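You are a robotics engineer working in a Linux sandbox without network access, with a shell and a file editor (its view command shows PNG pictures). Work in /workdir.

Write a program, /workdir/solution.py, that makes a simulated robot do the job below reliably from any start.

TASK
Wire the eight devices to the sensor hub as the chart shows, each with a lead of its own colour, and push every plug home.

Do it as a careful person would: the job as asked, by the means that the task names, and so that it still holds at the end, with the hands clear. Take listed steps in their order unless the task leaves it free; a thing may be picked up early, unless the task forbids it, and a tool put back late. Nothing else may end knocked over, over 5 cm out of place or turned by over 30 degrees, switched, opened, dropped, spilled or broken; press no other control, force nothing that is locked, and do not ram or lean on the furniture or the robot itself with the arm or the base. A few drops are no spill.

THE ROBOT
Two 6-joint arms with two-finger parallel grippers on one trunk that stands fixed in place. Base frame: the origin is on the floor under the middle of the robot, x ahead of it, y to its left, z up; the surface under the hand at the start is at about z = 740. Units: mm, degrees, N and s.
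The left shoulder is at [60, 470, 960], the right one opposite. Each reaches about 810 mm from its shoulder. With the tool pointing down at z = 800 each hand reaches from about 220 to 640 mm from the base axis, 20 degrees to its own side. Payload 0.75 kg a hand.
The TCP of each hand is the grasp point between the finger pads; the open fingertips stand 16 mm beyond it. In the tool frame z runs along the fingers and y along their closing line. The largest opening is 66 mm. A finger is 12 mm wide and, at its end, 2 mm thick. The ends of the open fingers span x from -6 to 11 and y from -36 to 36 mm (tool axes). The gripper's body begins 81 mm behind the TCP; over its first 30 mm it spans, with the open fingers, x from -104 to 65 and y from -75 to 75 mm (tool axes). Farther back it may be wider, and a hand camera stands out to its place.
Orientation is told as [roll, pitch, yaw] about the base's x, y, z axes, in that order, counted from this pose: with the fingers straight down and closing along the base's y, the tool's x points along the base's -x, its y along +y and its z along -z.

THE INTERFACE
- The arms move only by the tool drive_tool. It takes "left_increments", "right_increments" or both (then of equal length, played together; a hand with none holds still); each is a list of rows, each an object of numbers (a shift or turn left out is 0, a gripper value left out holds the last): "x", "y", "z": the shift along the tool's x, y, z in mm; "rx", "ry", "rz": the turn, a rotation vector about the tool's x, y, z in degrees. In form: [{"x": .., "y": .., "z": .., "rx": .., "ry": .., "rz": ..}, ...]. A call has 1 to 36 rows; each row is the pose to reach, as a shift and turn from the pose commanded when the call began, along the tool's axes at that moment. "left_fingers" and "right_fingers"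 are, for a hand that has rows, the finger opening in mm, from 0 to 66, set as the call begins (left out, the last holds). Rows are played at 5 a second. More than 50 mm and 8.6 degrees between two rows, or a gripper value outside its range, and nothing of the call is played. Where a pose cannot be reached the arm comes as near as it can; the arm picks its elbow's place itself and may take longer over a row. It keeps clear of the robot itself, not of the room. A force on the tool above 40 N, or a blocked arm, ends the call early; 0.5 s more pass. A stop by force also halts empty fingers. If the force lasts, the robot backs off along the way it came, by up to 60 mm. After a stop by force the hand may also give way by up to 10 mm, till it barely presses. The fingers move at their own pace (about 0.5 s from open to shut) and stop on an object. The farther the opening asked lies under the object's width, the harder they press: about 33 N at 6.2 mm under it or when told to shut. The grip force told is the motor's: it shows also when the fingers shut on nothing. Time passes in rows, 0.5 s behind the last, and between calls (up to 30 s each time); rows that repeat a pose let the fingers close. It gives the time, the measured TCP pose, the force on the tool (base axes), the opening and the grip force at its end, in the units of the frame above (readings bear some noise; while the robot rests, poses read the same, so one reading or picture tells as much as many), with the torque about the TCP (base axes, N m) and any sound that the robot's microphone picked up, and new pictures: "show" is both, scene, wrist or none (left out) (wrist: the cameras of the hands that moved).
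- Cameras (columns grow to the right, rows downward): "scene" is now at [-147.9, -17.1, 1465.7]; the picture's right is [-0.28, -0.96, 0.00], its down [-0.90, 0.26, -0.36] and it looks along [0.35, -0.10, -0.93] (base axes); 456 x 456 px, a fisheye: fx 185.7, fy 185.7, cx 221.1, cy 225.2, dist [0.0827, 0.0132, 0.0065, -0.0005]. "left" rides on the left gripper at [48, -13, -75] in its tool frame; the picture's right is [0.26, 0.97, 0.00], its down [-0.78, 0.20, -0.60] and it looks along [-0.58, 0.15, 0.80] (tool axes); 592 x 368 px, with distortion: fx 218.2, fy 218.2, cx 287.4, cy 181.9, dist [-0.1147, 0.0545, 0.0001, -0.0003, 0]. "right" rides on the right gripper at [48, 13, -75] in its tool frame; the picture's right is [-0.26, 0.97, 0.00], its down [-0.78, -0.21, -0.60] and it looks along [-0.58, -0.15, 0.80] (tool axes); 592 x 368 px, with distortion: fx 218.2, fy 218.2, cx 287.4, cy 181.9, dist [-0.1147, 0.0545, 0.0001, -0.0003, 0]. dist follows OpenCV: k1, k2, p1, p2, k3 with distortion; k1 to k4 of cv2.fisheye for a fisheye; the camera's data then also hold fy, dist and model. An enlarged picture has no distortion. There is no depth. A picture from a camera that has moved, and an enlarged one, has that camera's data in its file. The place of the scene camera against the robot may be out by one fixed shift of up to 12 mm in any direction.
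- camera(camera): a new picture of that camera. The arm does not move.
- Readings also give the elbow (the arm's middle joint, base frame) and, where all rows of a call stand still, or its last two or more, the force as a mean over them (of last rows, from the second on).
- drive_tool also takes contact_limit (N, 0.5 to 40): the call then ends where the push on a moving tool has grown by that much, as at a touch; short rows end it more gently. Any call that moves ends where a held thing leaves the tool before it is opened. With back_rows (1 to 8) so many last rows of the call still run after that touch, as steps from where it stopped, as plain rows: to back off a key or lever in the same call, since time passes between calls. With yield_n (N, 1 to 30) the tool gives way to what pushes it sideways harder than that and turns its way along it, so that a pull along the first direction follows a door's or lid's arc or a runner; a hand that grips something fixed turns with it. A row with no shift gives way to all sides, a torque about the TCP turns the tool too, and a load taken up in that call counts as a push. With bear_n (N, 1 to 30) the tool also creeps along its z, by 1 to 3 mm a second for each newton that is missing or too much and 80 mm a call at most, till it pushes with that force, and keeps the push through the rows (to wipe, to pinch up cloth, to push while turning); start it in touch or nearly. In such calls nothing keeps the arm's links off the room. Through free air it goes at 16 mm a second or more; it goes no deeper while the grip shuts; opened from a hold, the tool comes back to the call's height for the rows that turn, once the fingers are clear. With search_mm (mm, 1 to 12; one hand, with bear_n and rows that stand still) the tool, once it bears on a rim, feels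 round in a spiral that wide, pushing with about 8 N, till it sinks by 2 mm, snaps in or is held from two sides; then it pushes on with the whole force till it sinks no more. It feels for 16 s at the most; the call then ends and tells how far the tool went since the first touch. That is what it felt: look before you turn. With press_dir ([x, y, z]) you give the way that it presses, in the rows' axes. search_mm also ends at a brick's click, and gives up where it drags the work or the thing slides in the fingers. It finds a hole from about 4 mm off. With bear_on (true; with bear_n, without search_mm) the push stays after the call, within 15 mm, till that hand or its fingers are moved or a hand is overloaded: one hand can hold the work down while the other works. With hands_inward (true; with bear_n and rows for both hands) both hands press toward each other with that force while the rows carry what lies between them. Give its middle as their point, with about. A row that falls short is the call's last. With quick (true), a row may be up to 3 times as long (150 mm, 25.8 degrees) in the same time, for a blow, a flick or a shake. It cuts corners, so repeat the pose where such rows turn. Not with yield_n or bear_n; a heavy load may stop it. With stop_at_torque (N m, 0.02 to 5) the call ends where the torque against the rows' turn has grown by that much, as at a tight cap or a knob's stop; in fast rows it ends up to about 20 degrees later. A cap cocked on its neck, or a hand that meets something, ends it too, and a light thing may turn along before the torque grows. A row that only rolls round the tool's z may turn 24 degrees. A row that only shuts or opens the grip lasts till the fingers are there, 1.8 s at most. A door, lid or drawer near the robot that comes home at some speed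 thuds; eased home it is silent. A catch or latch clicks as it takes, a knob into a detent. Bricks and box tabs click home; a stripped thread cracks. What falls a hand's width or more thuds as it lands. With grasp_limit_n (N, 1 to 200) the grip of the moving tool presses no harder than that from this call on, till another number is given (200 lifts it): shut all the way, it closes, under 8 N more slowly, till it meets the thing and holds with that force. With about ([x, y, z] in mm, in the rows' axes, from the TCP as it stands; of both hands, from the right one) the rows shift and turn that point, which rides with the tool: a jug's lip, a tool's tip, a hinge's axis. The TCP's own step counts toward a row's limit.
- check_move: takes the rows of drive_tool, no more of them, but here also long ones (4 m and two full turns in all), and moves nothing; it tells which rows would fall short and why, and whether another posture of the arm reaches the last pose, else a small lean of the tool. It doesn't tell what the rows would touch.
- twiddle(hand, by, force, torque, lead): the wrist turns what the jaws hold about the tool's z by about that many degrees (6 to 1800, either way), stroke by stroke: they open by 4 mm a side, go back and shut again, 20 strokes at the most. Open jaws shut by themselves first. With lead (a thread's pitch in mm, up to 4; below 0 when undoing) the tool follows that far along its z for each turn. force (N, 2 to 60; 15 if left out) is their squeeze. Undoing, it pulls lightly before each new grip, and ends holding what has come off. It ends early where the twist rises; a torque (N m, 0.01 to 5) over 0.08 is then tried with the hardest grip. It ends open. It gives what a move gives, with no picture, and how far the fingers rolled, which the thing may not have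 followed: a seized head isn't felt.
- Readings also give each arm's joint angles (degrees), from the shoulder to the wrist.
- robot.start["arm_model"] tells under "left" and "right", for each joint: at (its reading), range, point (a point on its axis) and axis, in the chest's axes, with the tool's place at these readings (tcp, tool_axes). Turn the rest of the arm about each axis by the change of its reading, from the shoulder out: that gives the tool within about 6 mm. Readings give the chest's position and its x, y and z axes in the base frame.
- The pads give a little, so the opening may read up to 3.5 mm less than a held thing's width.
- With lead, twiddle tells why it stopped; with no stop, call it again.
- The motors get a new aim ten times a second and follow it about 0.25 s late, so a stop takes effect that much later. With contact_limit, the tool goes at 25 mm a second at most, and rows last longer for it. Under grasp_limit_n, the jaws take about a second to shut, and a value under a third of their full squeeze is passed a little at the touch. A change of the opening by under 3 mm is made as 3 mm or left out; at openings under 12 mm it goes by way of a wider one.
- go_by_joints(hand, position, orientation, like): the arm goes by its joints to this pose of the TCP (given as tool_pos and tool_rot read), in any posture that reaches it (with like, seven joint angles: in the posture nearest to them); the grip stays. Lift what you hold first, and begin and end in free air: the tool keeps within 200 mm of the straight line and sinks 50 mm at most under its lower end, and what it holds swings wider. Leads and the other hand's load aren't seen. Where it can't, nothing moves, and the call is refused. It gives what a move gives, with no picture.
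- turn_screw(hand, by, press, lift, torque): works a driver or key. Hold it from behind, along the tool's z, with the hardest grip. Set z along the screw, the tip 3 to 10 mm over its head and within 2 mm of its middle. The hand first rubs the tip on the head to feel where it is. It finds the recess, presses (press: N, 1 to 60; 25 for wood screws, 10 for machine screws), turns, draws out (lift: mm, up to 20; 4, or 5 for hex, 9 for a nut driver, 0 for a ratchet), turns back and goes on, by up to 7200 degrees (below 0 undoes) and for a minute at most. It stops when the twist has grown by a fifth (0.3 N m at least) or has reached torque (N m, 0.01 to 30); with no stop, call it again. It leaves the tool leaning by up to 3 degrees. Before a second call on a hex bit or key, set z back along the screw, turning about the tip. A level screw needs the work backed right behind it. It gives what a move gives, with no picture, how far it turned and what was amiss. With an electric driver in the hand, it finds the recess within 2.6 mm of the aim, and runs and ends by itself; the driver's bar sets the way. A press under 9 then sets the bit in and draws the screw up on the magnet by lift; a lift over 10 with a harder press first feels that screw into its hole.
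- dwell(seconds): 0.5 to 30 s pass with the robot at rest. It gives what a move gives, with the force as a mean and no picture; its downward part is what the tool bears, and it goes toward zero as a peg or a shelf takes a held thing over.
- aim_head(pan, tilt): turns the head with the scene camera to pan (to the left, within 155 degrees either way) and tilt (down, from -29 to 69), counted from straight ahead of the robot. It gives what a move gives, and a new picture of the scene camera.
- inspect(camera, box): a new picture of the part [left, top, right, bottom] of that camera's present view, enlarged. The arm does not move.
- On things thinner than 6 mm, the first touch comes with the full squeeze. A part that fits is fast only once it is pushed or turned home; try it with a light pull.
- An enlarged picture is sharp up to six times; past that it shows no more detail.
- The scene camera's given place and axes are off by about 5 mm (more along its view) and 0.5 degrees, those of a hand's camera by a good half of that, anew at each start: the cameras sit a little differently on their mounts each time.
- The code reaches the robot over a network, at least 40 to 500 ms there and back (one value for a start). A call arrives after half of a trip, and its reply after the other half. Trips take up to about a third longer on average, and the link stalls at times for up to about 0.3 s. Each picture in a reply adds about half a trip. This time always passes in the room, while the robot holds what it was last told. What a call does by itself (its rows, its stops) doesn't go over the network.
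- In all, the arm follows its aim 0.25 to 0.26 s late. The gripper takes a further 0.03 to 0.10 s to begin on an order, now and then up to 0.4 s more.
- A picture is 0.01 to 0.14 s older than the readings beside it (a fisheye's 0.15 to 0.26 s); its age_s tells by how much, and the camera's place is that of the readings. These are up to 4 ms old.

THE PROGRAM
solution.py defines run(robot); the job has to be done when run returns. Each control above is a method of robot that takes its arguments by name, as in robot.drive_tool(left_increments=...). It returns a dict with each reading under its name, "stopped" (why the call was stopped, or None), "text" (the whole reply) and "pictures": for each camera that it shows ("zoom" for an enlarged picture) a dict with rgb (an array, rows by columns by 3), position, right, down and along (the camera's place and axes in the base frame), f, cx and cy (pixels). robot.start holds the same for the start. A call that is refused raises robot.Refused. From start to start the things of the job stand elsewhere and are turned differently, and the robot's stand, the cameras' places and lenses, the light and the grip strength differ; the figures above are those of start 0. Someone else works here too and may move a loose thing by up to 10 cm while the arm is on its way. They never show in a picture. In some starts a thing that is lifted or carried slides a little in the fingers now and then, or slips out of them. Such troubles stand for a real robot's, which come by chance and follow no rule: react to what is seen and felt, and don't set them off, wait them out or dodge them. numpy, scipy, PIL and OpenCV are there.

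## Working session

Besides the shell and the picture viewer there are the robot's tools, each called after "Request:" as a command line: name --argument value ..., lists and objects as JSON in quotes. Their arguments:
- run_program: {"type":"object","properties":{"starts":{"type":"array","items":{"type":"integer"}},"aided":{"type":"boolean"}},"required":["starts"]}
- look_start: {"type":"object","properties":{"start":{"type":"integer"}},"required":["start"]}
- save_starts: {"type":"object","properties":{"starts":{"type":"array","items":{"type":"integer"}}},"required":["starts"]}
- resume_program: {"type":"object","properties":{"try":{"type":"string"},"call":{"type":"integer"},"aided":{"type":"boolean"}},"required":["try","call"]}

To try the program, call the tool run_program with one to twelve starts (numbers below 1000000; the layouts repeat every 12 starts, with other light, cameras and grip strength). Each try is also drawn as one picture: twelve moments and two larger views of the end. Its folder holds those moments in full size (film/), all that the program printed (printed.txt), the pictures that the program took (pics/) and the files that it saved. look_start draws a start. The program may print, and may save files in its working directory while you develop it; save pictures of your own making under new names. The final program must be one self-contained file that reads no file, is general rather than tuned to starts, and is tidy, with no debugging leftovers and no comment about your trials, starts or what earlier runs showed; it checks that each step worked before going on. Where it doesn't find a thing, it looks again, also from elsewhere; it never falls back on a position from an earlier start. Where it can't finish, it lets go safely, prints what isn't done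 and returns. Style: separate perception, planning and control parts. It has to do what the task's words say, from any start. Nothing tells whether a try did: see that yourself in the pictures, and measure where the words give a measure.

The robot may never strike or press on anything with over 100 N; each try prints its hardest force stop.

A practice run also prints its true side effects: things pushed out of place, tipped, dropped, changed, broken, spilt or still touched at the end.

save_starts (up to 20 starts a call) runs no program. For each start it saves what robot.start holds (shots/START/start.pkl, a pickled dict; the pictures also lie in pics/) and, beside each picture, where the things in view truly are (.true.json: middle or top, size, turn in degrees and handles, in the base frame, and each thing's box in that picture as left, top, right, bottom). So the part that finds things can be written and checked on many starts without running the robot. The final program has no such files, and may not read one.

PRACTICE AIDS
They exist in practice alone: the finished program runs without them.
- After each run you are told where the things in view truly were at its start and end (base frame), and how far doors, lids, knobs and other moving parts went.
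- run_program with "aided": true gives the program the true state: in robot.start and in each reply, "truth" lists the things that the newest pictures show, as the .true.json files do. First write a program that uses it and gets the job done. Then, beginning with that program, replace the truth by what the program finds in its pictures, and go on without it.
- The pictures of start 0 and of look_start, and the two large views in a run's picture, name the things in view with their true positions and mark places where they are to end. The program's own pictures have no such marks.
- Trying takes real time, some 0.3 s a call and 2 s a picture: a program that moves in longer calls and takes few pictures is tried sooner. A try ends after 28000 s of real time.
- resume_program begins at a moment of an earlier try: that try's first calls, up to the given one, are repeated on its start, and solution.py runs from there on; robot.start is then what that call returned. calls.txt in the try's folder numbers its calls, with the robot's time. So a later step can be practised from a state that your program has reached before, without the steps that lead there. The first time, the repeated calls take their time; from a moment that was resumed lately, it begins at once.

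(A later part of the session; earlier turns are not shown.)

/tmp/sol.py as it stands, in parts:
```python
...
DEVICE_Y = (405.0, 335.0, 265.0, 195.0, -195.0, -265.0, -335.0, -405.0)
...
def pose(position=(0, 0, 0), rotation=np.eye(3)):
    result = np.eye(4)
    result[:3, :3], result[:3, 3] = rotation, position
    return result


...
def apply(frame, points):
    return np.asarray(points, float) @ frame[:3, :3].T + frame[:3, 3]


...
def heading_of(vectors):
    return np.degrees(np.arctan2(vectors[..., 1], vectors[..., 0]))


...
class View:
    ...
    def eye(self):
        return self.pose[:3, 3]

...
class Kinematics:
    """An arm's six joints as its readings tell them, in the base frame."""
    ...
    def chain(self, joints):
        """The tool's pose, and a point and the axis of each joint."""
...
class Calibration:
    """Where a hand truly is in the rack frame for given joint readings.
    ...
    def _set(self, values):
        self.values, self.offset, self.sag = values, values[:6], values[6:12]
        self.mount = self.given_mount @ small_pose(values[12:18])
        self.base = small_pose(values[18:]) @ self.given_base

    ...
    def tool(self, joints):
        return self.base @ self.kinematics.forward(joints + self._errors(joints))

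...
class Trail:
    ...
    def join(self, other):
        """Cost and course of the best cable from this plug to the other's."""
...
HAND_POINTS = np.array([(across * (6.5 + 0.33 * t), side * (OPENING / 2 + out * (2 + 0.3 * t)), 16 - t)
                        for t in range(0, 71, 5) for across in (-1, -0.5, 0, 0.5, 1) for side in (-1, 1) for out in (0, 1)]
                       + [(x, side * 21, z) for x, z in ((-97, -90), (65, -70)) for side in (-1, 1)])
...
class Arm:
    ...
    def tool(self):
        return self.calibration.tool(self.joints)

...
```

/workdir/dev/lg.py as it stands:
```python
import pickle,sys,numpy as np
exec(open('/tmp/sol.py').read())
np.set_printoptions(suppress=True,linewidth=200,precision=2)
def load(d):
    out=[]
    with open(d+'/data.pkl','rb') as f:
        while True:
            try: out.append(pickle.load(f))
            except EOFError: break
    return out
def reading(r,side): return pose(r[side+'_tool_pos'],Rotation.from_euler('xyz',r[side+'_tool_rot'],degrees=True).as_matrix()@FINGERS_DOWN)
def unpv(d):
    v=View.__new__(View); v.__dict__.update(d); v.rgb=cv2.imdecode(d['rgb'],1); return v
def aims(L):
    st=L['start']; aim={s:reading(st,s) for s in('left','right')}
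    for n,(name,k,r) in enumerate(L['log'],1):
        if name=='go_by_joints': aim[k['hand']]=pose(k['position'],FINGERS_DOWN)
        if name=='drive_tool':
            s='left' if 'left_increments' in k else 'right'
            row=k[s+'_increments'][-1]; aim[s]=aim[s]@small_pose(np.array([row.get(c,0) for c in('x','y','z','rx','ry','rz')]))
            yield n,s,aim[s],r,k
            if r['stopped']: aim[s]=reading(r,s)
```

View /tmp/m.png

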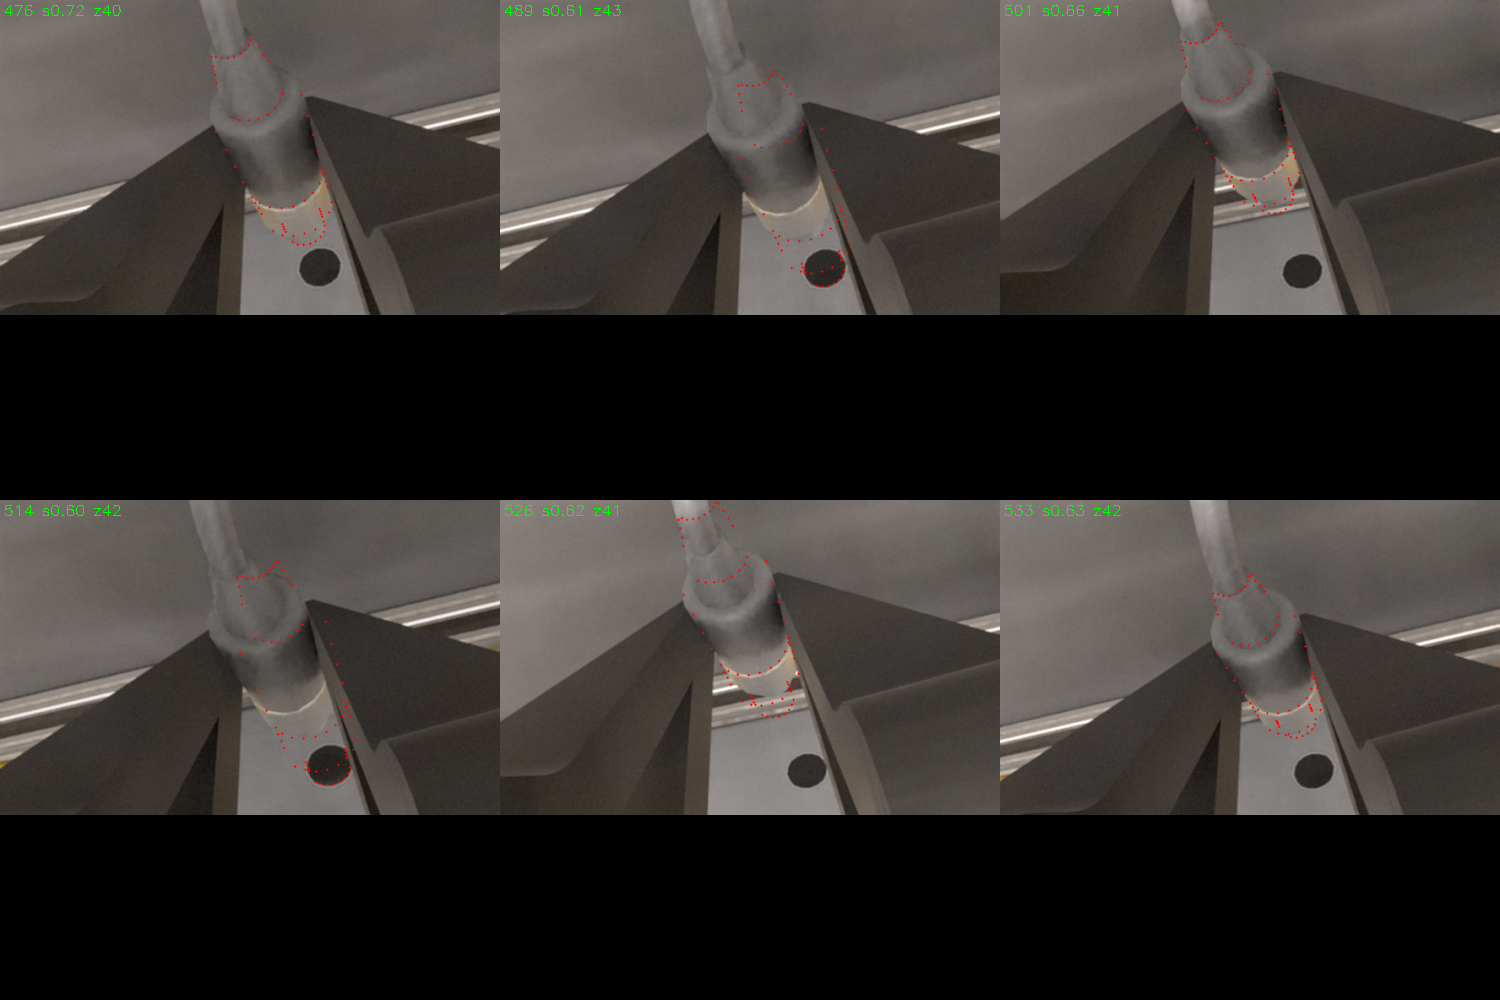

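```bash
cd /workdir; cat > dev/d3.py <<'EOF'
exec(open('dev/lg.py').read())
import re
run=sys.argv[1]
for s in sys.argv[2:]:
    d=f'runs/{run}_start{s}'
    L=[e for e in load(d) if e['tag']=='log'][0]; st=L['start']
    K={sd:Kinematics(st['arm_model'][sd],pose(st['chest position'],np.transpose(st['chest axes']))) for sd in('left','right')}
    txt=open(d+'/out.txt').read().split('\n')
    print('== start',s); line=''; sock=None
    for l in txt:
        m=re.search(r'STEP (\d) (\w+) .* -> (\S+).* lean (\d+) roll (\S+)',l)
        if m: side,sock,info=m[2],m[3],m[4]+' '+m[5]
        if ' hole ' in l or 'STEP' in l:
            if line: print(line)
            line=''
        if ' press ' in l:
            n=int(l.split()[0]); r=L['log'][n-1][2]; k=K[side]
            q=np.array(r[side+'_joint angles'])[k.used]; tool,pts,ax=k.chain(q)
            F=np.array(r[side+'_ft_force']); M=np.array(r[side+'_moment'])
            tau=[(M+np.cross(tool[:3,3]-p,F)/1000)@a for p,a in zip(pts,ax)]
            tip=tool[:3,3]+(36,0,-13)
            lev=np.cross(tip-pts[4],X)@ax[4]/1000
            cmd=float(l.split('press')[1].split()[0]); x=float(re.findall(r'-?\d+\.\d*',l.split('tip')[1])[0])
            if not line: line='%4d %s %6s %-9s'%(n,side[0],sock,info)
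            if cmd>9: line+=' | %4.1f %2.0f/%2.0f'%(x,-tau[4]/lev,-F[0])+(' SNAP' if 'snap' in r['text'] else '')
    if line: print(line)
EOF
python dev/d3.py 018 26 31 29 | cut -c1-150
```

```text
== start 26
 252 l  195.0 25 0/0    |  7.3 18/17 |  8.3 25/23 | 11.2 26/24 | 12.7 35/33 SNAP
 276 l  126.0 28 0/0    |  7.2 34/25 |  8.5 20/18 | 12.0 33/28 SNAP
 299 r -195.0 25 0/0    |  8.6 30/26 | 12.0 23/20 SNAP
 322 r   54.0 25 0/35   |  6.8 24/22 |  7.7 29/27 |  8.1 32/26 | 11.9 29/22 SNAP
 362 r -126.0 25 0/0    |  8.5 19/16 |  9.0 25/22 | 13.0 27/24 SNAP
 385 r -265.0 25 0/0    |  7.8 21/20 |  9.0 27/28 | 12.6 20/20 SNAP
 409 l  -18.0 28 0/-35  |  7.6 23/24 |  8.1 31/28 |  8.5 34/29 | 12.1 30/23 SNAP
 433 l  265.0 25 0/0    |  7.4 20/19 |  8.7 27/27 | 12.7 24/24 SNAP
 457 r  -54.0 16 0/16   |  7.6 31/28 | 12.0 33/30 SNAP
 480 r -335.0 25 0/0    |  7.7 16/15 |  8.1 24/25 |  8.5 25/27 |  8.8 29/31 |  9.0 32/34 |  9.3 30/31
 492 r -335.0 25 0/0    | 10.7 22/25 | 10.7 25/26 | 11.0 30/31 | 11.1 28/27 | 11.2 28/27 | 11.3 29/27
 505 r -335.0 25 0/0    |  9.3 17/20 | 10.3 25/27 | 10.5 26/27 | 10.7 30/33 | 11.0 28/30 | 12.2 29/27
 517 r -335.0 25 0/0    | 10.1 22/23 | 10.4 27/29 | 10.5 28/31 | 10.6 31/33 | 10.7 29/28 | 10.9 32/35
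 530 r -335.0 25 0/0   
 536 r -335.0 25 0/0    |  8.5 14/15 |  9.5 21/20 | 10.3 23/24 | 13.8 17/18 SNAP
 571 l   18.0 28 0/-29  |  7.9 31/29 | 11.8 29/27 SNAP
 593 l  335.0 25 0/0    |  7.5 21/23 |  9.9 20/19 | 12.8 24/26 SNAP
 632 l   90.0 28 0/-8   |  7.3 25/20 | 12.0 25/23 SNAP
 654 l  405.0 25 0/0    |  8.1 20/24 | 11.4 21/21 SNAP
 676 r  -90.0 25 0/0    |  7.3 30/22 |  8.8 30/24 | 12.6 32/27 SNAP
 748 r -126.0 22 0/0    |  7.0 27/23 |  8.3 32/28 | 12.3 31/27 SNAP
 787 r -265.0 25 0/0    |  7.7 18/18 |  8.9 23/24 | 12.6 23/20 SNAP
 811 r -405.0 22 0/0    |  8.3 17/19 |  9.0 23/27 |  9.3 24/27 |  9.5 27/30 |  9.9 28/30 | 10.3 31/33
 824 r -405.0 22 0/0    |  8.7 16/18 |  9.3 22/26 |  9.9 25/27 | 10.2 28/31 | 10.5 28/31 | 10.7 29/32
 836 r -405.0 22 0/0    |  7.1 18/17 |  8.2 19/21 |  8.7 23/25 |  9.6 22/22 | 10.0 26/27 | 10.2 30/35
 867 r -405.0 22 0/0    |  5.9 17/16 |  7.2 20/22 |  7.6 22/21 |  7.9 27/29 |  8.4 28/27 |  8.9 31/32
 879 r -405.0 22 0/0    |  8.7 18/21 | 10.2 22/24 | 10.7 24/28 | 12.0 24/24 | 14.0 28/28 SNAP
== start 31
 253 l  195.0 25 0/0    |  6.9 29/22 |  8.0 32/26 | 12.4 32/25 SNAP
 276 l  126.0 28 0/0    |  7.9 46/25 | 12.3 33/22 SNAP
 299 r -195.0 25 0/0    |  7.2 27/26 |  8.3 29/30 | 12.1 27/26 SNAP
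 322 r   54.0 28 0/35   |  6.9 23/22 |  8.4 25/22 | 11.5 31/23 SNAP
 346 r -126.0 25 0/0    |  7.6 24/20 |  8.5 29/27 | 12.6 28/26 SNAP
 369 r -265.0 32 0/0    |  7.5 24/22 |  9.0 22/21 | 11.9 20/22 SNAP
 408 l  -18.0 28 0/-35  |  7.5 32/22 | 11.4 37/22 SNAP
 431 l  265.0 25 0/0    |  7.5 23/19 |  8.9 22/20 | 13.0 23/21 SNAP
 454 r  -54.0 25 0/8    |  6.9 33/26 |  7.8 36/29 | 12.1 28/25 SNAP
 477 r -335.0 25 0/0    |  7.4 21/24 |  7.8 25/25 | 11.1 21/19 SNAP
 501 l   18.0 28 0/-29  |  7.5 25/21 | 11.0 31/21 | 12.6 42/30 SNAP
 541 l  335.0 19 -8/0   |  6.9 21/19 |  8.3 27/27 | 12.1 20/20 SNAP
 564 r  -90.0 19 0/8    |  7.2 28/26 |  8.1 32/29 | 11.8 31/30 SNAP
 588 r -405.0 25 0/0    |  5.5 17/16
 596 r -405.0 25 0/0    |  6.4 19/19 |  7.8 23/25 |  8.3 26/28 | 11.7 24/22 SNAP
 621 l   90.0 19 0/-16  |  7.2 33/27 | 11.5 30/24 SNAP
 659 l  405.0 25 0/0    |  6.1 17/16 |  7.2 21/20 |  7.8 25/26 |  8.3 28/30 | 10.3 30/28 | 12.3 29/29 SNAP
== start 29
 221 l  195.0 25 0/0    |  7.7 33/25 | 11.8 22/19 SNAP
 244 l  126.0 25 0/-8   |  7.5 36/24 | 11.7 31/24 SNAP
 267 r -195.0 25 0/0   
 273 r -195.0 25 0/0   
 280 r -195.0 25 0/0   
 286 r -195.0 25 0/0   
 293 r -195.0 25 0/0   
 300 r -195.0 25 0/0    |  5.9 25/22 |  7.3 32/31 |  7.8 35/33 |  8.2 33/31 |  8.8 39/38
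 338 r -195.0 25 0/0   
 345 r -195.0 25 0/0   
 352 r -195.0 25 0/0    |  4.8 24/22
 360 r -195.0 25 0/0   
 367 r -195.0 25 0/0    |  7.0 19/17 |  8.3 33/30 |  9.2 36/34 | 10.3 30/28 | 11.6 37/33 | 13.1 37/38 SNAP
 393 r   54.0 25 0/35  
 400 r   54.0 25 0/35  
 407 r   54.0 25 0/35   |  8.1 28/29 |  8.7 34/32 |  9.0 34/30 |  9.0 33/28
 476 r -126.0 25 0/0    |  7.6 33/23 |  8.7 35/27 | 12.7 29/26 SNAP
 595 r -265.0 25 0/0    |  7.7 24/23 | 10.7 24/21 | 12.7 27/27 SNAP
 651 r -126.0 22 0/0   
 658 r -126.0 22 0/0    | 32.2 10/ 8 | 34.1  3/16 | 34.1 34/28 | 34.1 29/26 | 34.2 42/35
 669 r -126.0 22 0/0    | 34.5 26/14 | 35.0 44/29 | 35.1 40/32 | 35.2 36/33
 776 l  -18.0 28 0/-35  |  6.8 30/23 |  7.5 31/22 |  8.8 42/24 | 11.5 46/30 SNAP
 801 l  265.0 25 0/0    |  8.1 29/23 | 11.1 23/18 SNAP
```

```bash
cd /workdir; ls runs/018_start28 runs/018_start28/film | head -40; ls runs/018_start28/pics | wc -l; python -c "
import cv2,glob
f=sorted(glob.glob('runs/018_start28/film/*'))
print([cv2.imread(x).shape for x in f if x.endswith(('png','jpg'))][:3])"
```

```text
runs/018_start28:
calls.txt
data.pkl
film
film.png
out.txt
pics
printed.txt
solution.py

runs/018_start28/film:
00_0s.png
01_32s.png
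02_71s.png
03_107s.png
04_154s.png
05_260s.png
06_367s.png
07_510s.png
08_721s.png
09_844s.png
10_995s.png
11_1130s.png
406
[(400, 640, 3), (400, 640, 3), (400, 640, 3)]
```

```bash
cd /workdir; python -c "
import cv2,glob,numpy as np
f=sorted(glob.glob('runs/018_start28/film/*'))
ims=[cv2.resize(cv2.imread(f[k]),None,fx=1.25,fy=1.25,interpolation=cv2.INTER_CUBIC) for k in (0,1,3,5,8,10)]
cv2.imwrite('/tmp/m.png',np.vstack([np.hstack(ims[i:i+2]) for i in (0,2,4)]))"
```

```text
(no output)
```

View /tmp/m.png

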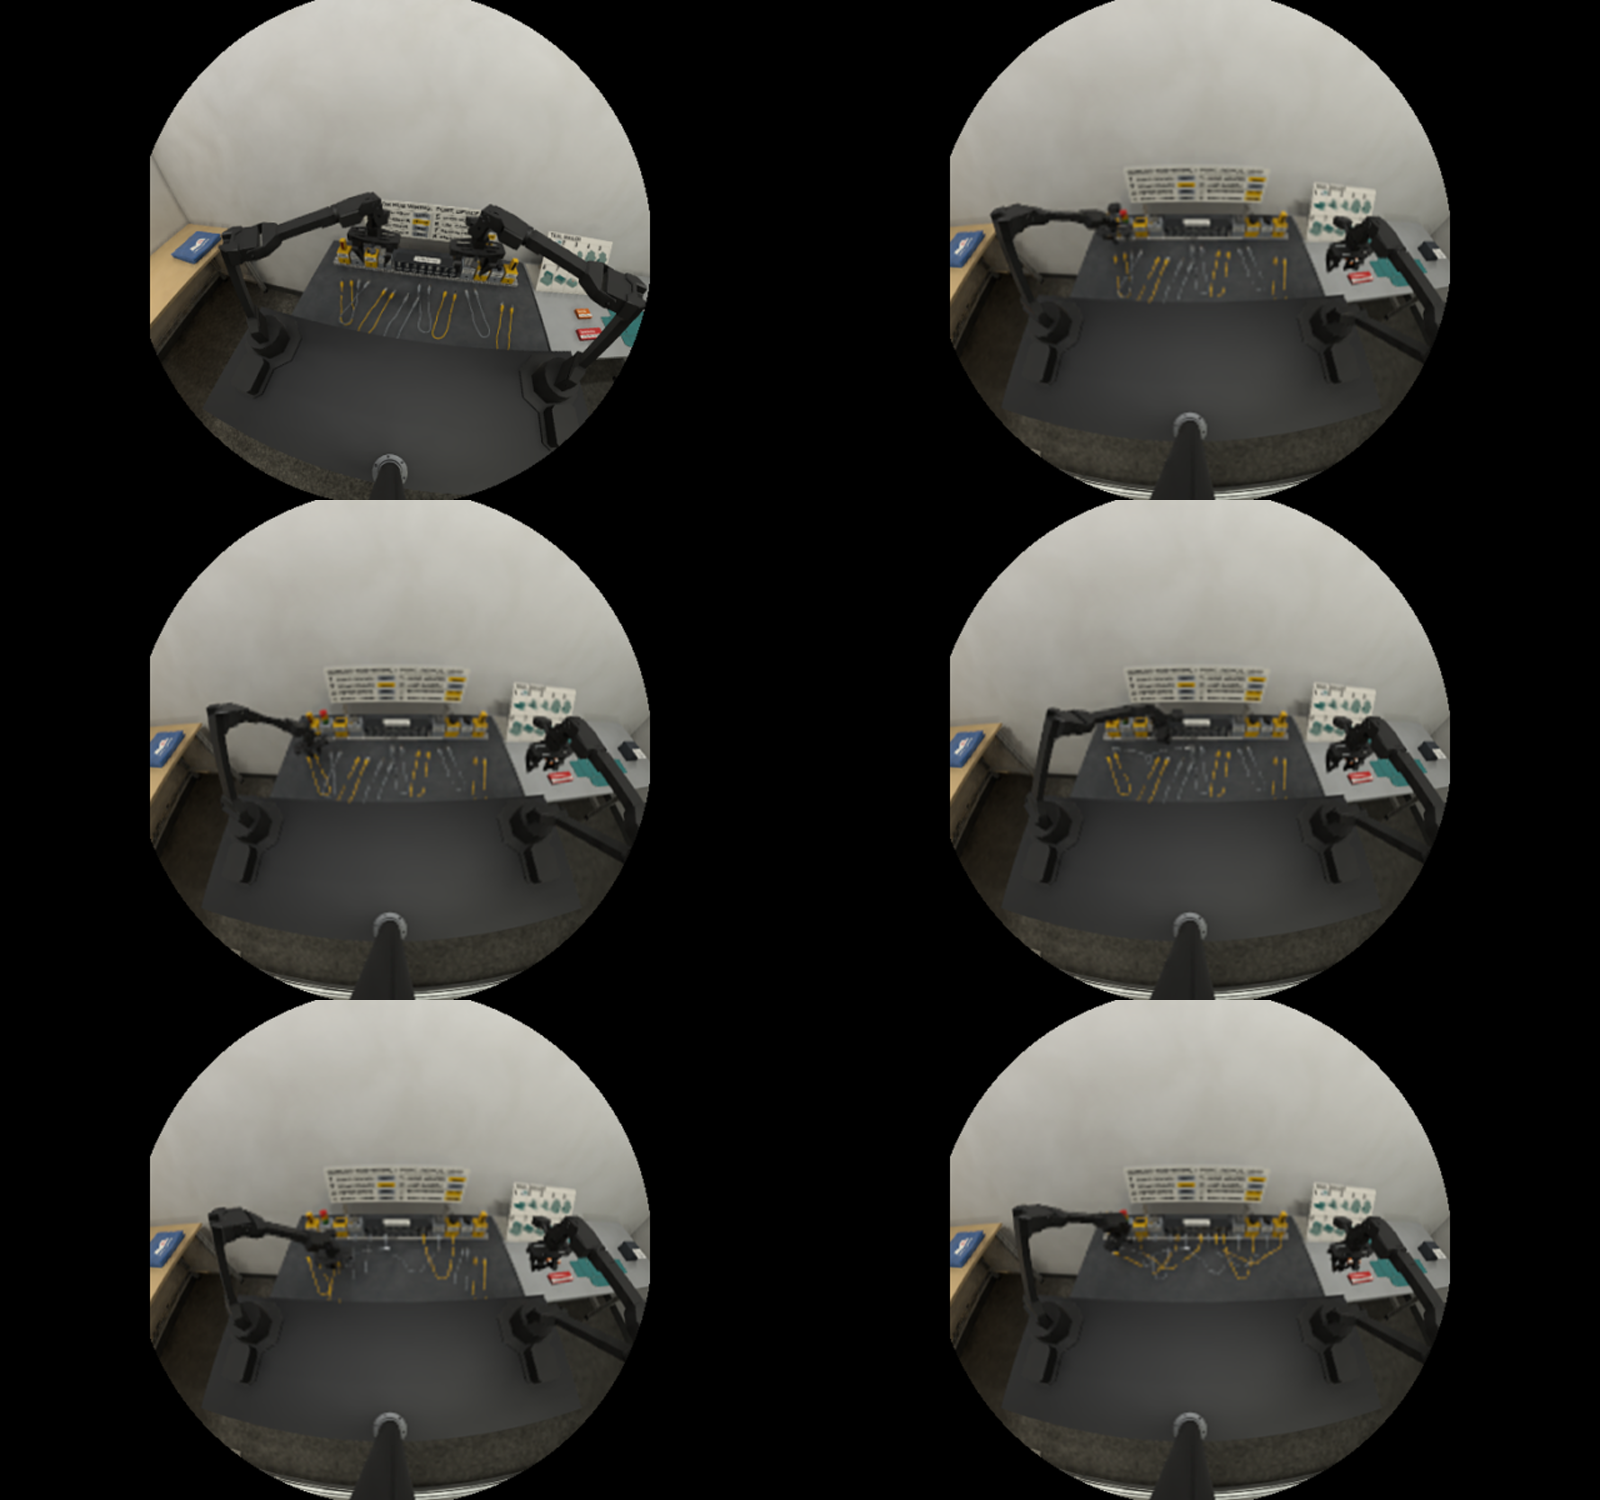

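```bash
cd /workdir; ls shots | head -3; f=$(ls shots/0/pics/*scene*.true.json | head -1); python -c "
import json,sys
d=json.load(open('$f'))
for t in (d if isinstance(d,list) else d.get('things',d)):
    print(str(t)[:230])
" | head -40
```

```text
0
1
10
{'name': 'yellow lead', 'centre': [328.0, 282.0, 743.0], 'corners': [[428.0, 295.0, 747.0], [412.0, 338.0, 747.0], [243.0, 268.0, 742.0], [255.0, 239.0, 742.0]], 'top_z': 747.0, 'box': [118, 188, 143, 222]}
{'name': 'yellow plug', 'centre': [436.0, 346.0, 747.0], 'size': [15.0, 15.0, 55.0], 'yaw': -70.0, 'tilt': 91, 'foot_top_z': [739.0, 755.0]}
{'name': 'yellow plug', 'centre': [452.0, 303.0, 747.0], 'size': [15.0, 15.0, 55.0], 'yaw': -70.0, 'tilt': 91, 'foot_top_z': [740.0, 755.0]}
{'name': 'grey lead', 'centre': [332.0, 206.0, 743.0], 'corners': [[435.0, 201.0, 747.0], [427.0, 246.0, 747.0], [246.0, 209.0, 742.0], [252.0, 172.0, 742.0]], 'top_z': 747.0, 'box': [136, 181, 158, 218]}
{'name': 'grey plug', 'centre': [452.0, 251.0, 747.0], 'size': [15.0, 15.0, 55.0], 'yaw': -80.0, 'tilt': 91, 'foot_top_z': [739.0, 755.0]}
{'name': 'grey plug', 'centre': [460.0, 206.0, 747.0], 'size': [15.0, 15.0, 55.0], 'yaw': -80.0, 'tilt': 91, 'foot_top_z': [740.0, 755.0]}
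{'name': 'yellow lead', 'centre': [291.0, 91.0, 743.0], 'corners': [[395.0, 85.0, 747.0], [388.0, 130.0, 747.0], [202.0, 94.0, 742.0], [208.0, 65.0, 742.0]], 'top_z': 747.0, 'box': [159, 181, 184, 215]}
{'name': 'yellow plug', 'centre': [413.0, 134.0, 747.0], 'size': [15.0, 15.0, 55.0], 'yaw': -81.0, 'tilt': 91, 'foot_top_z': [739.0, 755.0]}
{'name': 'yellow plug', 'centre': [421.0, 89.0, 747.0], 'size': [15.0, 15.0, 55.0], 'yaw': -81.0, 'tilt': 91, 'foot_top_z': [740.0, 755.0]}
{'name': 'grey lead', 'centre': [371.0, 56.0, 744.0], 'corners': [[471.0, 40.0, 747.0], [300.0, 101.0, 743.0], [289.0, 68.0, 746.0], [454.0, -1.0, 747.0]], 'top_z': 747.0, 'box': [169, 167, 185, 201]}
{'name': 'grey lead', 'centre': [292.0, -121.0, 743.0], 'corners': [[395.0, -116.0, 747.0], [384.0, -75.0, 747.0], [206.0, -126.0, 742.0], [209.0, -159.0, 742.0]], 'top_z': 747.0, 'box': [203, 171, 231, 202]}
{'name': 'grey plug', 'centre': [408.0, -67.0, 747.0], 'size': [15.0, 15.0, 55.0], 'yaw': -73.0, 'tilt': 91, 'foot_top_z': [739.0, 755.0]}
{'name': 'grey plug', 'centre': [420.0, -111.0, 747.0], 'size': [15.0, 15.0, 55.0], 'yaw': -80.0, 'tilt': 91, 'foot_top_z': [740.0, 755.0]}
{'name': 'yellow lead', 'centre': [339.0, -184.0, 743.0], 'corners': [[440.0, -199.0, 747.0], [441.0, -154.0, 747.0], [252.0, -170.0, 742.0], [259.0, -206.0, 742.0]], 'top_z': 747.0, 'box': [215, 161, 239, 195]}
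{'name': 'yellow plug', 'centre': [467.0, -152.0, 747.0], 'size': [15.0, 15.0, 55.0], 'yaw': -85.0, 'tilt': 91, 'foot_top_z': [739.0, 755.0]}
{'name': 'yellow plug', 'centre': [465.0, -197.0, 747.0], 'size': [15.0, 15.0, 55.0], 'yaw': -86.0, 'tilt': 91, 'foot_top_z': [740.0, 755.0]}
```

```bash
cd /workdir; python -c "
import cv2,numpy as np
a=cv2.imread('shots/0/pics/000_scene.png'); l=cv2.imread('shots/0/pics/000_left.png'); r=cv2.imread('shots/0/pics/000_right.png')
g=lambda x:np.clip(255*(x/255.)**.55,0,255).astype(np.uint8)
a=cv2.resize(g(a)[60:230,90:330],None,fx=4.9333,fy=4.9333,interpolation=cv2.INTER_CUBIC)
cv2.imwrite('/tmp/m.png',np.vstack([a[:,:1184],np.hstack([g(l),g(r)])]))"
```

```text
(no output)
```

View /tmp/m.png

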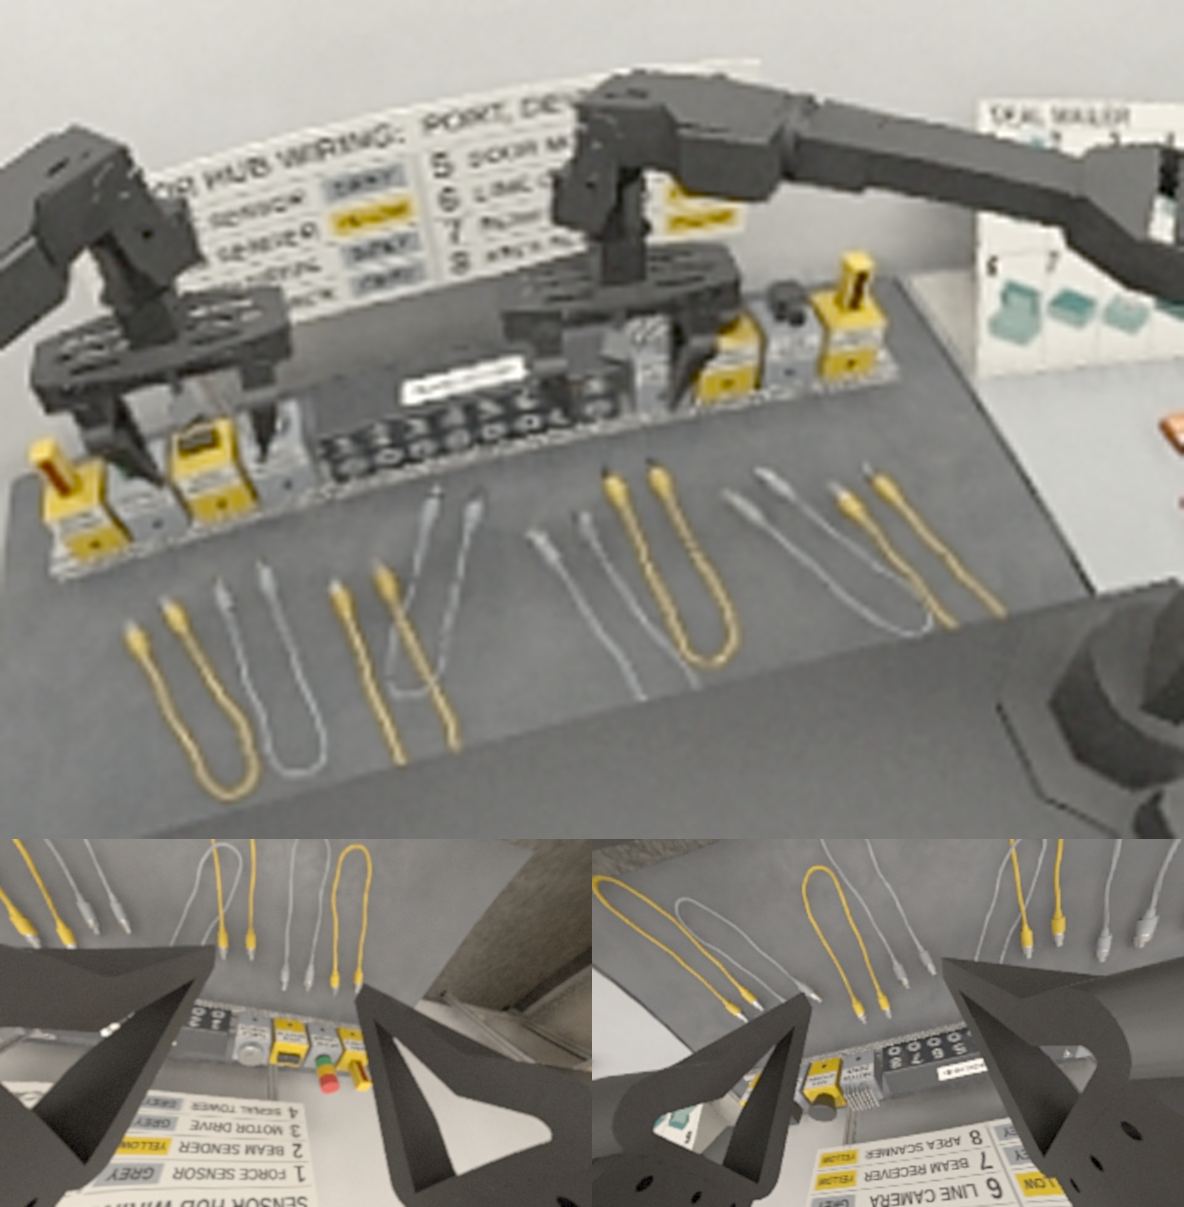

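```bash
cd /workdir; cat > dev/d4.py <<'EOF'
exec(open('dev/lg.py').read())
import re
def box(x0,x1,y0,y1,z0,z1,st=7): return np.array(list(itertools.product(*(np.linspace(a,b,int((b-a)/st)+2) for a,b in((x0,x1),(y0,y1),(z0,z1))))))
PARTS=dict(housing=box(-35,35,-75,75,-111,-81),front=box(-104,-35,-21,21,-111,-81),back=box(35,65,-21,21,-111,-81),fingers=HAND_POINTS[:-4])
def pen(p):
    # depth inside (positive) of low rack and tall rack
    inside=np.abs(p[:,1])<440
    low=np.minimum(p[:,0]-0,100-p[:,2]); dy=np.abs(p[:,1,None]-np.array(DEVICE_Y)).min(1)
    tall=np.minimum(np.minimum(p[:,0]-12,155-p[:,2]),18-dy)
    return low[inside].max(initial=-99),tall.max()
out=[]
for s in range(26,34):
    d=f'runs/018_start{s}'
    L=[e for e in load(d) if e['tag']=='log'][0]; st=L['start']
    txt=open(d+'/out.txt').read().split('\n')
    vals=[np.array([float(x) for x in re.findall(r'-?\d+\.\d*',l.split('] [')[1])]) for l in txt if 'calibrated' in l]
    E=load(d)
    C={}
    for sd,v in zip(('left','right'),vals):
        k=Kinematics(st['arm_model'][sd],pose(st['chest position'],np.transpose(st['chest axes'])))
        C[sd]=c=Calibration(k,np.eye(4),np.eye(4)); c._set(v)
    # base from a logged move
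    for sd in C:
        cur=None
        for l in txt:
            m=re.search(r'STEP \d (\w+)',l)
            if m: cur=m[1]
            if cur==sd and ' move ' in l:
                n=int(l.split()[0]); r=L['log'][n-1][2]; v=[float(x) for x in re.findall(r'-?\d+\.\d*',l)][:6]
                q=np.array(r[sd+'_joint angles'])[C[sd].kinematics.used]
                C[sd].samples=getattr(C[sd],'samples',[])+[(C[sd].tool(q)[:3,3],np.array(v[:3])-v[3:])]
        a,b=map(np.array,zip(*C[sd].samples)); R=Rotation.align_vectors(b-b.mean(0),a-a.mean(0))[0].as_matrix()
        C[sd].fix=pose(b.mean(0)-R@a.mean(0),R)
    for n,sd,aim,r,k in aims(L):
        q=np.array(r[sd+'_joint angles'])[C[sd].kinematics.used]; T=C[sd].fix@C[sd].tool(q)
        if T[2,3]>140 or T[0,3]<-140: continue
        P={nm:pen(apply(T,p)) for nm,p in PARTS.items()}
        out.append((s,n,sd,T,P,np.array(r[sd+'_ft_force']),r['stopped']))
pickle.dump(out,open('/tmp/poses.pkl','wb'))
for s,n,sd,T,P,F,stp in out:
    worst=max(max(v) for v in P.values())
    if worst>-6 or (stp and 'force' in stp): print(s,n,sd[0],T[:3,3].round(),'h%4.0f'%heading_of(-T[:3,0]),' '.join('%s %.0f/%.0f'%(k[:3],*v) for k,v in P.items()),F.round(),'STOP' if stp else '')
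EOF
python dev/d4.py > /tmp/o.txt; wc -l /tmp/o.txt; grep STOP /tmp/o.txt | cut -c1-150; echo; grep -v STOP /tmp/o.txt | awk '{print}' | python -c "
import sys,re
rows=[]
for l in sys.stdin:
    v=[int(x) for x in re.findall(r'(-?\d+)/(-?\d+)',l) for x in x]
    if max(v)>0: print(l.rstrip()[:140])
" | head -70
```

```text
745 /tmp/o.txt
27 548 r [ -53. -377.   50.] h -63 hou -15/4 fro -38/-14 bac -61/-73 fin -18/-30 [ 5.  3. -1.] STOP
27 560 r [ -42. -374.   47.] h -64 hou -14/9 fro -35/-8 bac -53/-65 fin -10/-22 [-9. -2.  9.] STOP
27 572 r [ -48. -375.   46.] h -64 hou -21/6 fro -32/-11 bac -53/-65 fin -11/-23 [-2. -0.  3.] STOP
27 584 r [ -44. -382.   49.] h -63 hou -17/7 fro -37/-10 bac -53/-65 fin -10/-22 [-7.  0.  4.] STOP
27 677 r [-116. -352.  101.] h -37 hou -86/-73 fro -91/-50 bac -99/-159 fin -83/-95 [  6.   2. -10.] STOP
28 692 l [-49. 345.  84.] h  81 hou -59/-7 fro -69/-30 bac -54/-52 fin -22/-27 [-7.  1.  2.] STOP
29 412 r [-33.  45.  54.] h  -9 hou -20/-94 fro -15/-128 bac -88/-149 fin -18/-111 [2. 2. 3.] STOP
29 414 r [-42.  44.  61.] h -10 hou -32/-93 fro -24/-126 bac -99/-149 fin -29/-112 [-10. -11.   2.] STOP
29 527 r [ -81. -194.   88.] h -50 hou -60/-22 fro -73/-28 bac -95/-107 fin -43/-54 [-7. -6. -6.] STOP
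29 571 r [-103. -152.   91.] h 134 hou -67/-35 fro -99/-116 bac -61/-48 fin -55/-67 [-1.  1. -8.] STOP
29 674 r [ -11. -157.   56.] h  -0 hou -36/-35 fro -43/-6 bac -83/-95 fin 3/-9 [-5. -2. -0.] STOP
32 564 r [ -63. -380.   46.] h -62 hou -18/-8 fro -40/-26 bac -74/-86 fin -30/-42 [-3.  0.  3.] STOP
32 576 r [ -52. -377.   45.] h -62 hou -15/-1 fro -36/-19 bac -66/-78 fin -21/-33 [-2.  0.  3.] STOP
32 588 r [ -61. -384.   44.] h -61 hou -19/-3 fro -31/-18 bac -66/-78 fin -22/-34 [-6. -1.  6.] STOP
32 599 r [ -55. -392.   49.] h -61 hou -17/-2 fro -37/-17 bac -65/-77 fin -20/-32 [-2.  0.  1.] STOP
32 611 r [ -66. -370.   46.] h -62 hou -22/-4 fro -35/-19 bac -72/-84 fin -28/-40 [-4. -0.  2.] STOP
32 623 r [ -62. -379.   46.] h -62 hou -17/-7 fro -40/-25 bac -73/-85 fin -29/-41 [-3.  1.  1.] STOP
32 635 r [ -57. -382.   44.] h -61 hou -19/-1 fro -31/-17 bac -64/-76 fin -19/-31 [-6. -1.  3.] STOP
32 647 r [ -57. -393.   46.] h -60 hou -16/-4 fro -34/-18 bac -67/-79 fin -22/-34 [-3. -0.  4.] STOP
32 659 r [ -64. -369.   47.] h -62 hou -22/-2 fro -34/-17 bac -70/-82 fin -26/-38 [2. 2. 1.] STOP
33 105 l [-77. 334.  30.] h -14 hou -40/-52 fro -22/1 bac -99/-132 fin -50/-62 [-9.  3.  4.] STOP

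27 52 l [-63. 288.  24.] h   3 hou -49/-61 fro -22/1 bac -99/-131 fin -49/-61 [-7.  5.  4.]
27 53 l [-60. 287.  18.] h   3 hou -47/-59 fro -17/3 bac -99/-129 fin -46/-58 [-7.  4.  4.]
27 54 l [-59. 287.  18.] h   4 hou -46/-58 fro -17/4 bac -99/-128 fin -45/-57 [-6.  3.  4.]
27 549 r [ -52. -377.   54.] h -63 hou -19/4 fro -42/-14 bac -61/-73 fin -18/-30 [ 6.  2. -5.]
27 550 r [ -52. -377.   54.] h -63 hou -19/4 fro -42/-14 bac -61/-73 fin -18/-30 [ 6.  2. -5.]
27 559 r [ -47. -376.   48.] h -64 hou -15/6 fro -36/-11 bac -57/-69 fin -14/-26 [-16.  -0.  16.]
27 561 r [ -41. -373.   48.] h -64 hou -16/10 fro -37/-7 bac -53/-65 fin -10/-21 [ 4.  3. -5.]
27 562 r [ -42. -374.   48.] h -64 hou -16/9 fro -36/-8 bac -53/-65 fin -10/-22 [ 4.  3. -5.]
27 571 r [ -49. -375.   47.] h -63 hou -21/6 fro -33/-10 bac -53/-65 fin -11/-23 [-14.  -2.  14.]
27 573 r [ -49. -374.   46.] h -64 hou -22/6 fro -32/-11 bac -54/-66 fin -11/-23 [-10.  -1.   1.]
27 574 r [ -49. -374.   46.] h -64 hou -22/6 fro -32/-11 bac -54/-66 fin -11/-23 [-10.  -0.  -1.]
27 583 r [ -43. -383.   48.] h -63 hou -16/7 fro -36/-9 bac -53/-65 fin -9/-21 [-24.  -0.  22.]
27 585 r [ -44. -383.   49.] h -63 hou -16/7 fro -37/-10 bac -53/-65 fin -10/-22 [-15.   0.   3.]
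27 586 r [ -43. -383.   49.] h -63 hou -17/7 fro -37/-9 bac -53/-65 fin -10/-21 [-14.  -1.   3.]
28 133 l [-56.  72.  37.] h -81 hou 6/-15 fro -34/-85 bac -46/-58 fin -22/-50 [-10.   8.   4.]
28 134 l [-52.  66.  31.] h -81 hou 11/-19 fro -29/-90 bac -43/-55 fin -18/-55 [-10.  10.   6.]
28 135 l [-52.  67.  31.] h -81 hou 11/-19 fro -30/-90 bac -42/-54 fin -18/-55 [-2.  3. -0.]
28 136 l [-52.  67.  30.] h -81 hou 11/-19 fro -30/-90 bac -43/-55 fin -19/-55 [-2.  3.  0.]
28 145 l [-54.  71.  27.] h -81 hou 6/-27 fro -27/-101 bac -43/-55 fin -19/-56 [-5.  5.  3.]
28 146 l [-52.  68.  24.] h -80 hou 9/-29 fro -26/-103 bac -42/-54 fin -17/-58 [-11.  11.   7.]
28 147 l [-52.  68.  25.] h -80 hou 8/-29 fro -25/-103 bac -42/-54 fin -17/-58 [-3.  2. -2.]
28 148 l [-52.  68.  25.] h -80 hou 8/-29 fro -25/-103 bac -42/-54 fin -17/-59 [-2.  3. -1.]
28 157 l [-57.  86.  26.] h -82 hou 8/-13 fro -29/-87 bac -45/-57 fin -22/-42 [-10.   9.   5.]
28 158 l [-53.  81.  25.] h -81 hou 9/-17 fro -26/-90 bac -42/-54 fin -18/-46 [-12.  11.   8.]
28 159 l [-52.  81.  26.] h -81 hou 8/-17 fro -26/-91 bac -41/-53 fin -17/-46 [-2.  3. -1.]
28 160 l [-52.  81.  26.] h -81 hou 8/-17 fro -26/-91 bac -41/-53 fin -17/-46 [-2.  2. -1.]
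28 169 l [-60. 107.  25.] h -81 hou 7/-6 fro -30/-66 bac -48/-60 fin -24/-43 [-10.   8.   3.]
28 170 l [-56. 105.  25.] h -81 hou 8/-4 fro -28/-68 bac -45/-57 fin -21/-40 [-14.  13.  10.]
28 171 l [-56. 105.  25.] h -81 hou 8/-4 fro -28/-68 bac -45/-57 fin -21/-40 [-2.  1. -1.]
28 172 l [-56. 104.  25.] h -81 hou 8/-3 fro -28/-68 bac -45/-57 fin -21/-39 [-3.  1.  1.]
28 198 r [ -62. -204.   18.] h   8 hou -43/-55 fro -18/1 bac -99/-129 fin -46/-58 [-9. -6.  5.]
28 199 r [ -61. -203.   18.] h   8 hou -42/-54 fro -18/2 bac -99/-128 fin -45/-57 [-5. -3.  2.]
28 599 r [ -25. -405.   54.] h  -0 hou -37/-31 fro -42/1 bac -85/-97 fin -13/-25 [-27.  -0.  -1.]
28 657 l [-59. 350.  70.] h  81 hou -26/1 fro -58/-41 bac -49/-61 fin -27/-37 [ 2. -2.  4.]
28 659 l [-57. 366.  38.] h  80 hou 5/4 fro -36/-39 bac -48/-60 fin -23/-35 [-0. -1.  6.]
28 660 l [-55. 365.  36.] h  81 hou 6/4 fro -34/-39 bac -47/-59 fin -22/-34 [-6. -0. 17.]
28 661 l [-55. 365.  36.] h  81 hou 6/4 fro -34/-40 bac -47/-59 fin -22/-34 [-6. -1.  2.]
28 662 l [-55. 365.  36.] h  81 hou 6/4 fro -35/-40 bac -47/-59 fin -23/-35 [-5. -1.  1.]
28 668 l [-58. 348.  69.] h  81 hou -24/2 fro -57/-41 bac -47/-59 fin -25/-36 [0. 0. 4.]
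28 670 l [-58. 365.  38.] h  80 hou 5/3 fro -36/-40 bac -49/-61 fin -24/-36 [ 1. -2.  7.]
28 671 l [-54. 365.  37.] h  81 hou 6/4 fro -35/-39 bac -47/-59 fin -22/-34 [-5. -2. 17.]
28 672 l [-55. 364.  37.] h  81 hou 6/4 fro -35/-40 bac -47/-59 fin -23/-35 [ 1. -2. -0.]
28 673 l [-55. 364.  37.] h  81 hou 6/4 fro -35/-40 bac -47/-59 fin -23/-35 [-0. -2.  0.]
28 679 l [-58. 351.  69.] h  82 hou -24/2 fro -57/-41 bac -47/-59 fin -26/-36 [ 1. -1.  3.]
28 681 l [-57. 365.  38.] h  80 hou 5/3 fro -36/-40 bac -48/-60 fin -24/-36 [ 1. -3.  6.]
28 682 l [-56. 365.  36.] h  81 hou 5/3 fro -35/-40 bac -48/-60 fin -23/-35 [-7. -1. 18.]
28 683 l [-56. 364.  37.] h  81 hou 5/3 fro -36/-41 bac -48/-60 fin -24/-36 [-1.  0. -0.]
28 684 l [-55. 364.  37.] h  81 hou 6/4 fro -35/-40 bac -47/-59 fin -23/-35 [ 1. -3. -1.]
28 701 l [-64. 333.  67.] h  81 hou -39/3 fro -52/-41 bac -49/-61 fin -26/-38 [0. 1. 3.]
29 118 l [-61. 236.  19.] h  -3 hou -49/-61 fro -19/1 bac -99/-130 fin -48/-60 [-3.  2.  4.]
29 267 r [ -39. -202.   51.] h  -0 hou -36/-42 fro -39/1 bac -97/-109 fin -27/-39 [-28. -10.   3.]
29 268 r [ -39. -201.   52.] h  -0 hou -37/-41 fro -40/1 bac -97/-109 fin -27/-39 [-12.  -5.   1.]
29 305 r [ -30. -196.   56.] h   1 hou -39/-31 fro -44/1 bac -87/-99 fin -17/-29 [-38.  -6.   2.]
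29 306 r [ -31. -196.   56.] h   1 hou -39/-31 fro -44/1 bac -87/-99 fin -18/-30 [-4. -1. -3.]
29 659 r [ -12. -158.   52.] h  -1 hou -33/-35 fro -40/-6 bac -83/-95 fin 3/-10 [-8.  0. -4.]
29 660 r [ -10. -158.   52.] h   0 hou -33/-32 fro -40/-3 bac -81/-93 fin 4/-8 [-16.   4.  -0.]
29 661 r [  -9. -158.   52.] h  -0 hou -33/-32 fro -40/-2 bac -81/-93 fin 4/-8 [-28.  -4.  -0.]
29 662 r [  -9. -157.   52.] h  -0 hou -33/-32 fro -40/-2 bac -80/-92 fin 4/-8 [-26.  -1.   3.]
29 663 r [  -9. -157.   52.] h  -0 hou -33/-32 fro -40/-2 bac -80/-92 fin 4/-8 [-35.  -5.   4.]
29 664 r [ -10. -157.   53.] h  -0 hou -34/-32 fro -41/-3 bac -81/-93 fin 4/-8 [-0.  0. -1.]
29 670 r [ -10. -157.   57.] h  -2 hou -37/-36 fro -44/-8 bac -83/-95 fin 4/-9 [-14.  -4.   2.]
29 671 r [ -10. -157.   56.] h  -0 hou -36/-35 fro -43/-7 bac -82/-94 fin 5/-8 [-29.  -7.   8.]
29 672 r [  -9. -157.   56.] h  -0 hou -36/-34 fro -43/-7 bac -82/-94 fin 5/-8 [-32.  -6.   8.]
29 673 r [ -10. -158.   55.] h   0 hou -35/-35 fro -42/-6 bac -82/-94 fin 4/-8 [-33.  -3.   7.]
29 675 r [ -10. -158.   56.] h   0 hou -36/-35 fro -43/-6 bac -82/-94 fin 4/-8 [ 2.  1. -7.]
30 475 l [-53. 234.  37.] h  69 hou -18/4 fro -19/-9 bac -46/-58 fin -11/-23 [-2.  1.  3.]
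30 476 l [-50. 231.  38.] h  70 hou -19/7 fro -18/-7 bac -43/-55 fin -8/-20 [-17.  10.  18.]
30 477 l [-49. 231.  38.] h  69 hou -19/7 fro -18/-6 bac -43/-55 fin -7/-19 [ 4. -3. -1.]
30 478 l [-49. 231.  38.] h  69 hou -19/7 fro -18/-6 bac -43/-55 fin -7/-19 [ 4. -3. -1.]
30 484 l [-51. 234.  74.] h  69 hou -54/1 fro -55/-6 bac -54/-55 fin -14/-20 [-4.  2.  3.]Exception ignored on flushing sys.stdout:
BrokenPipeError: [Errno 32] Broken pipe
```

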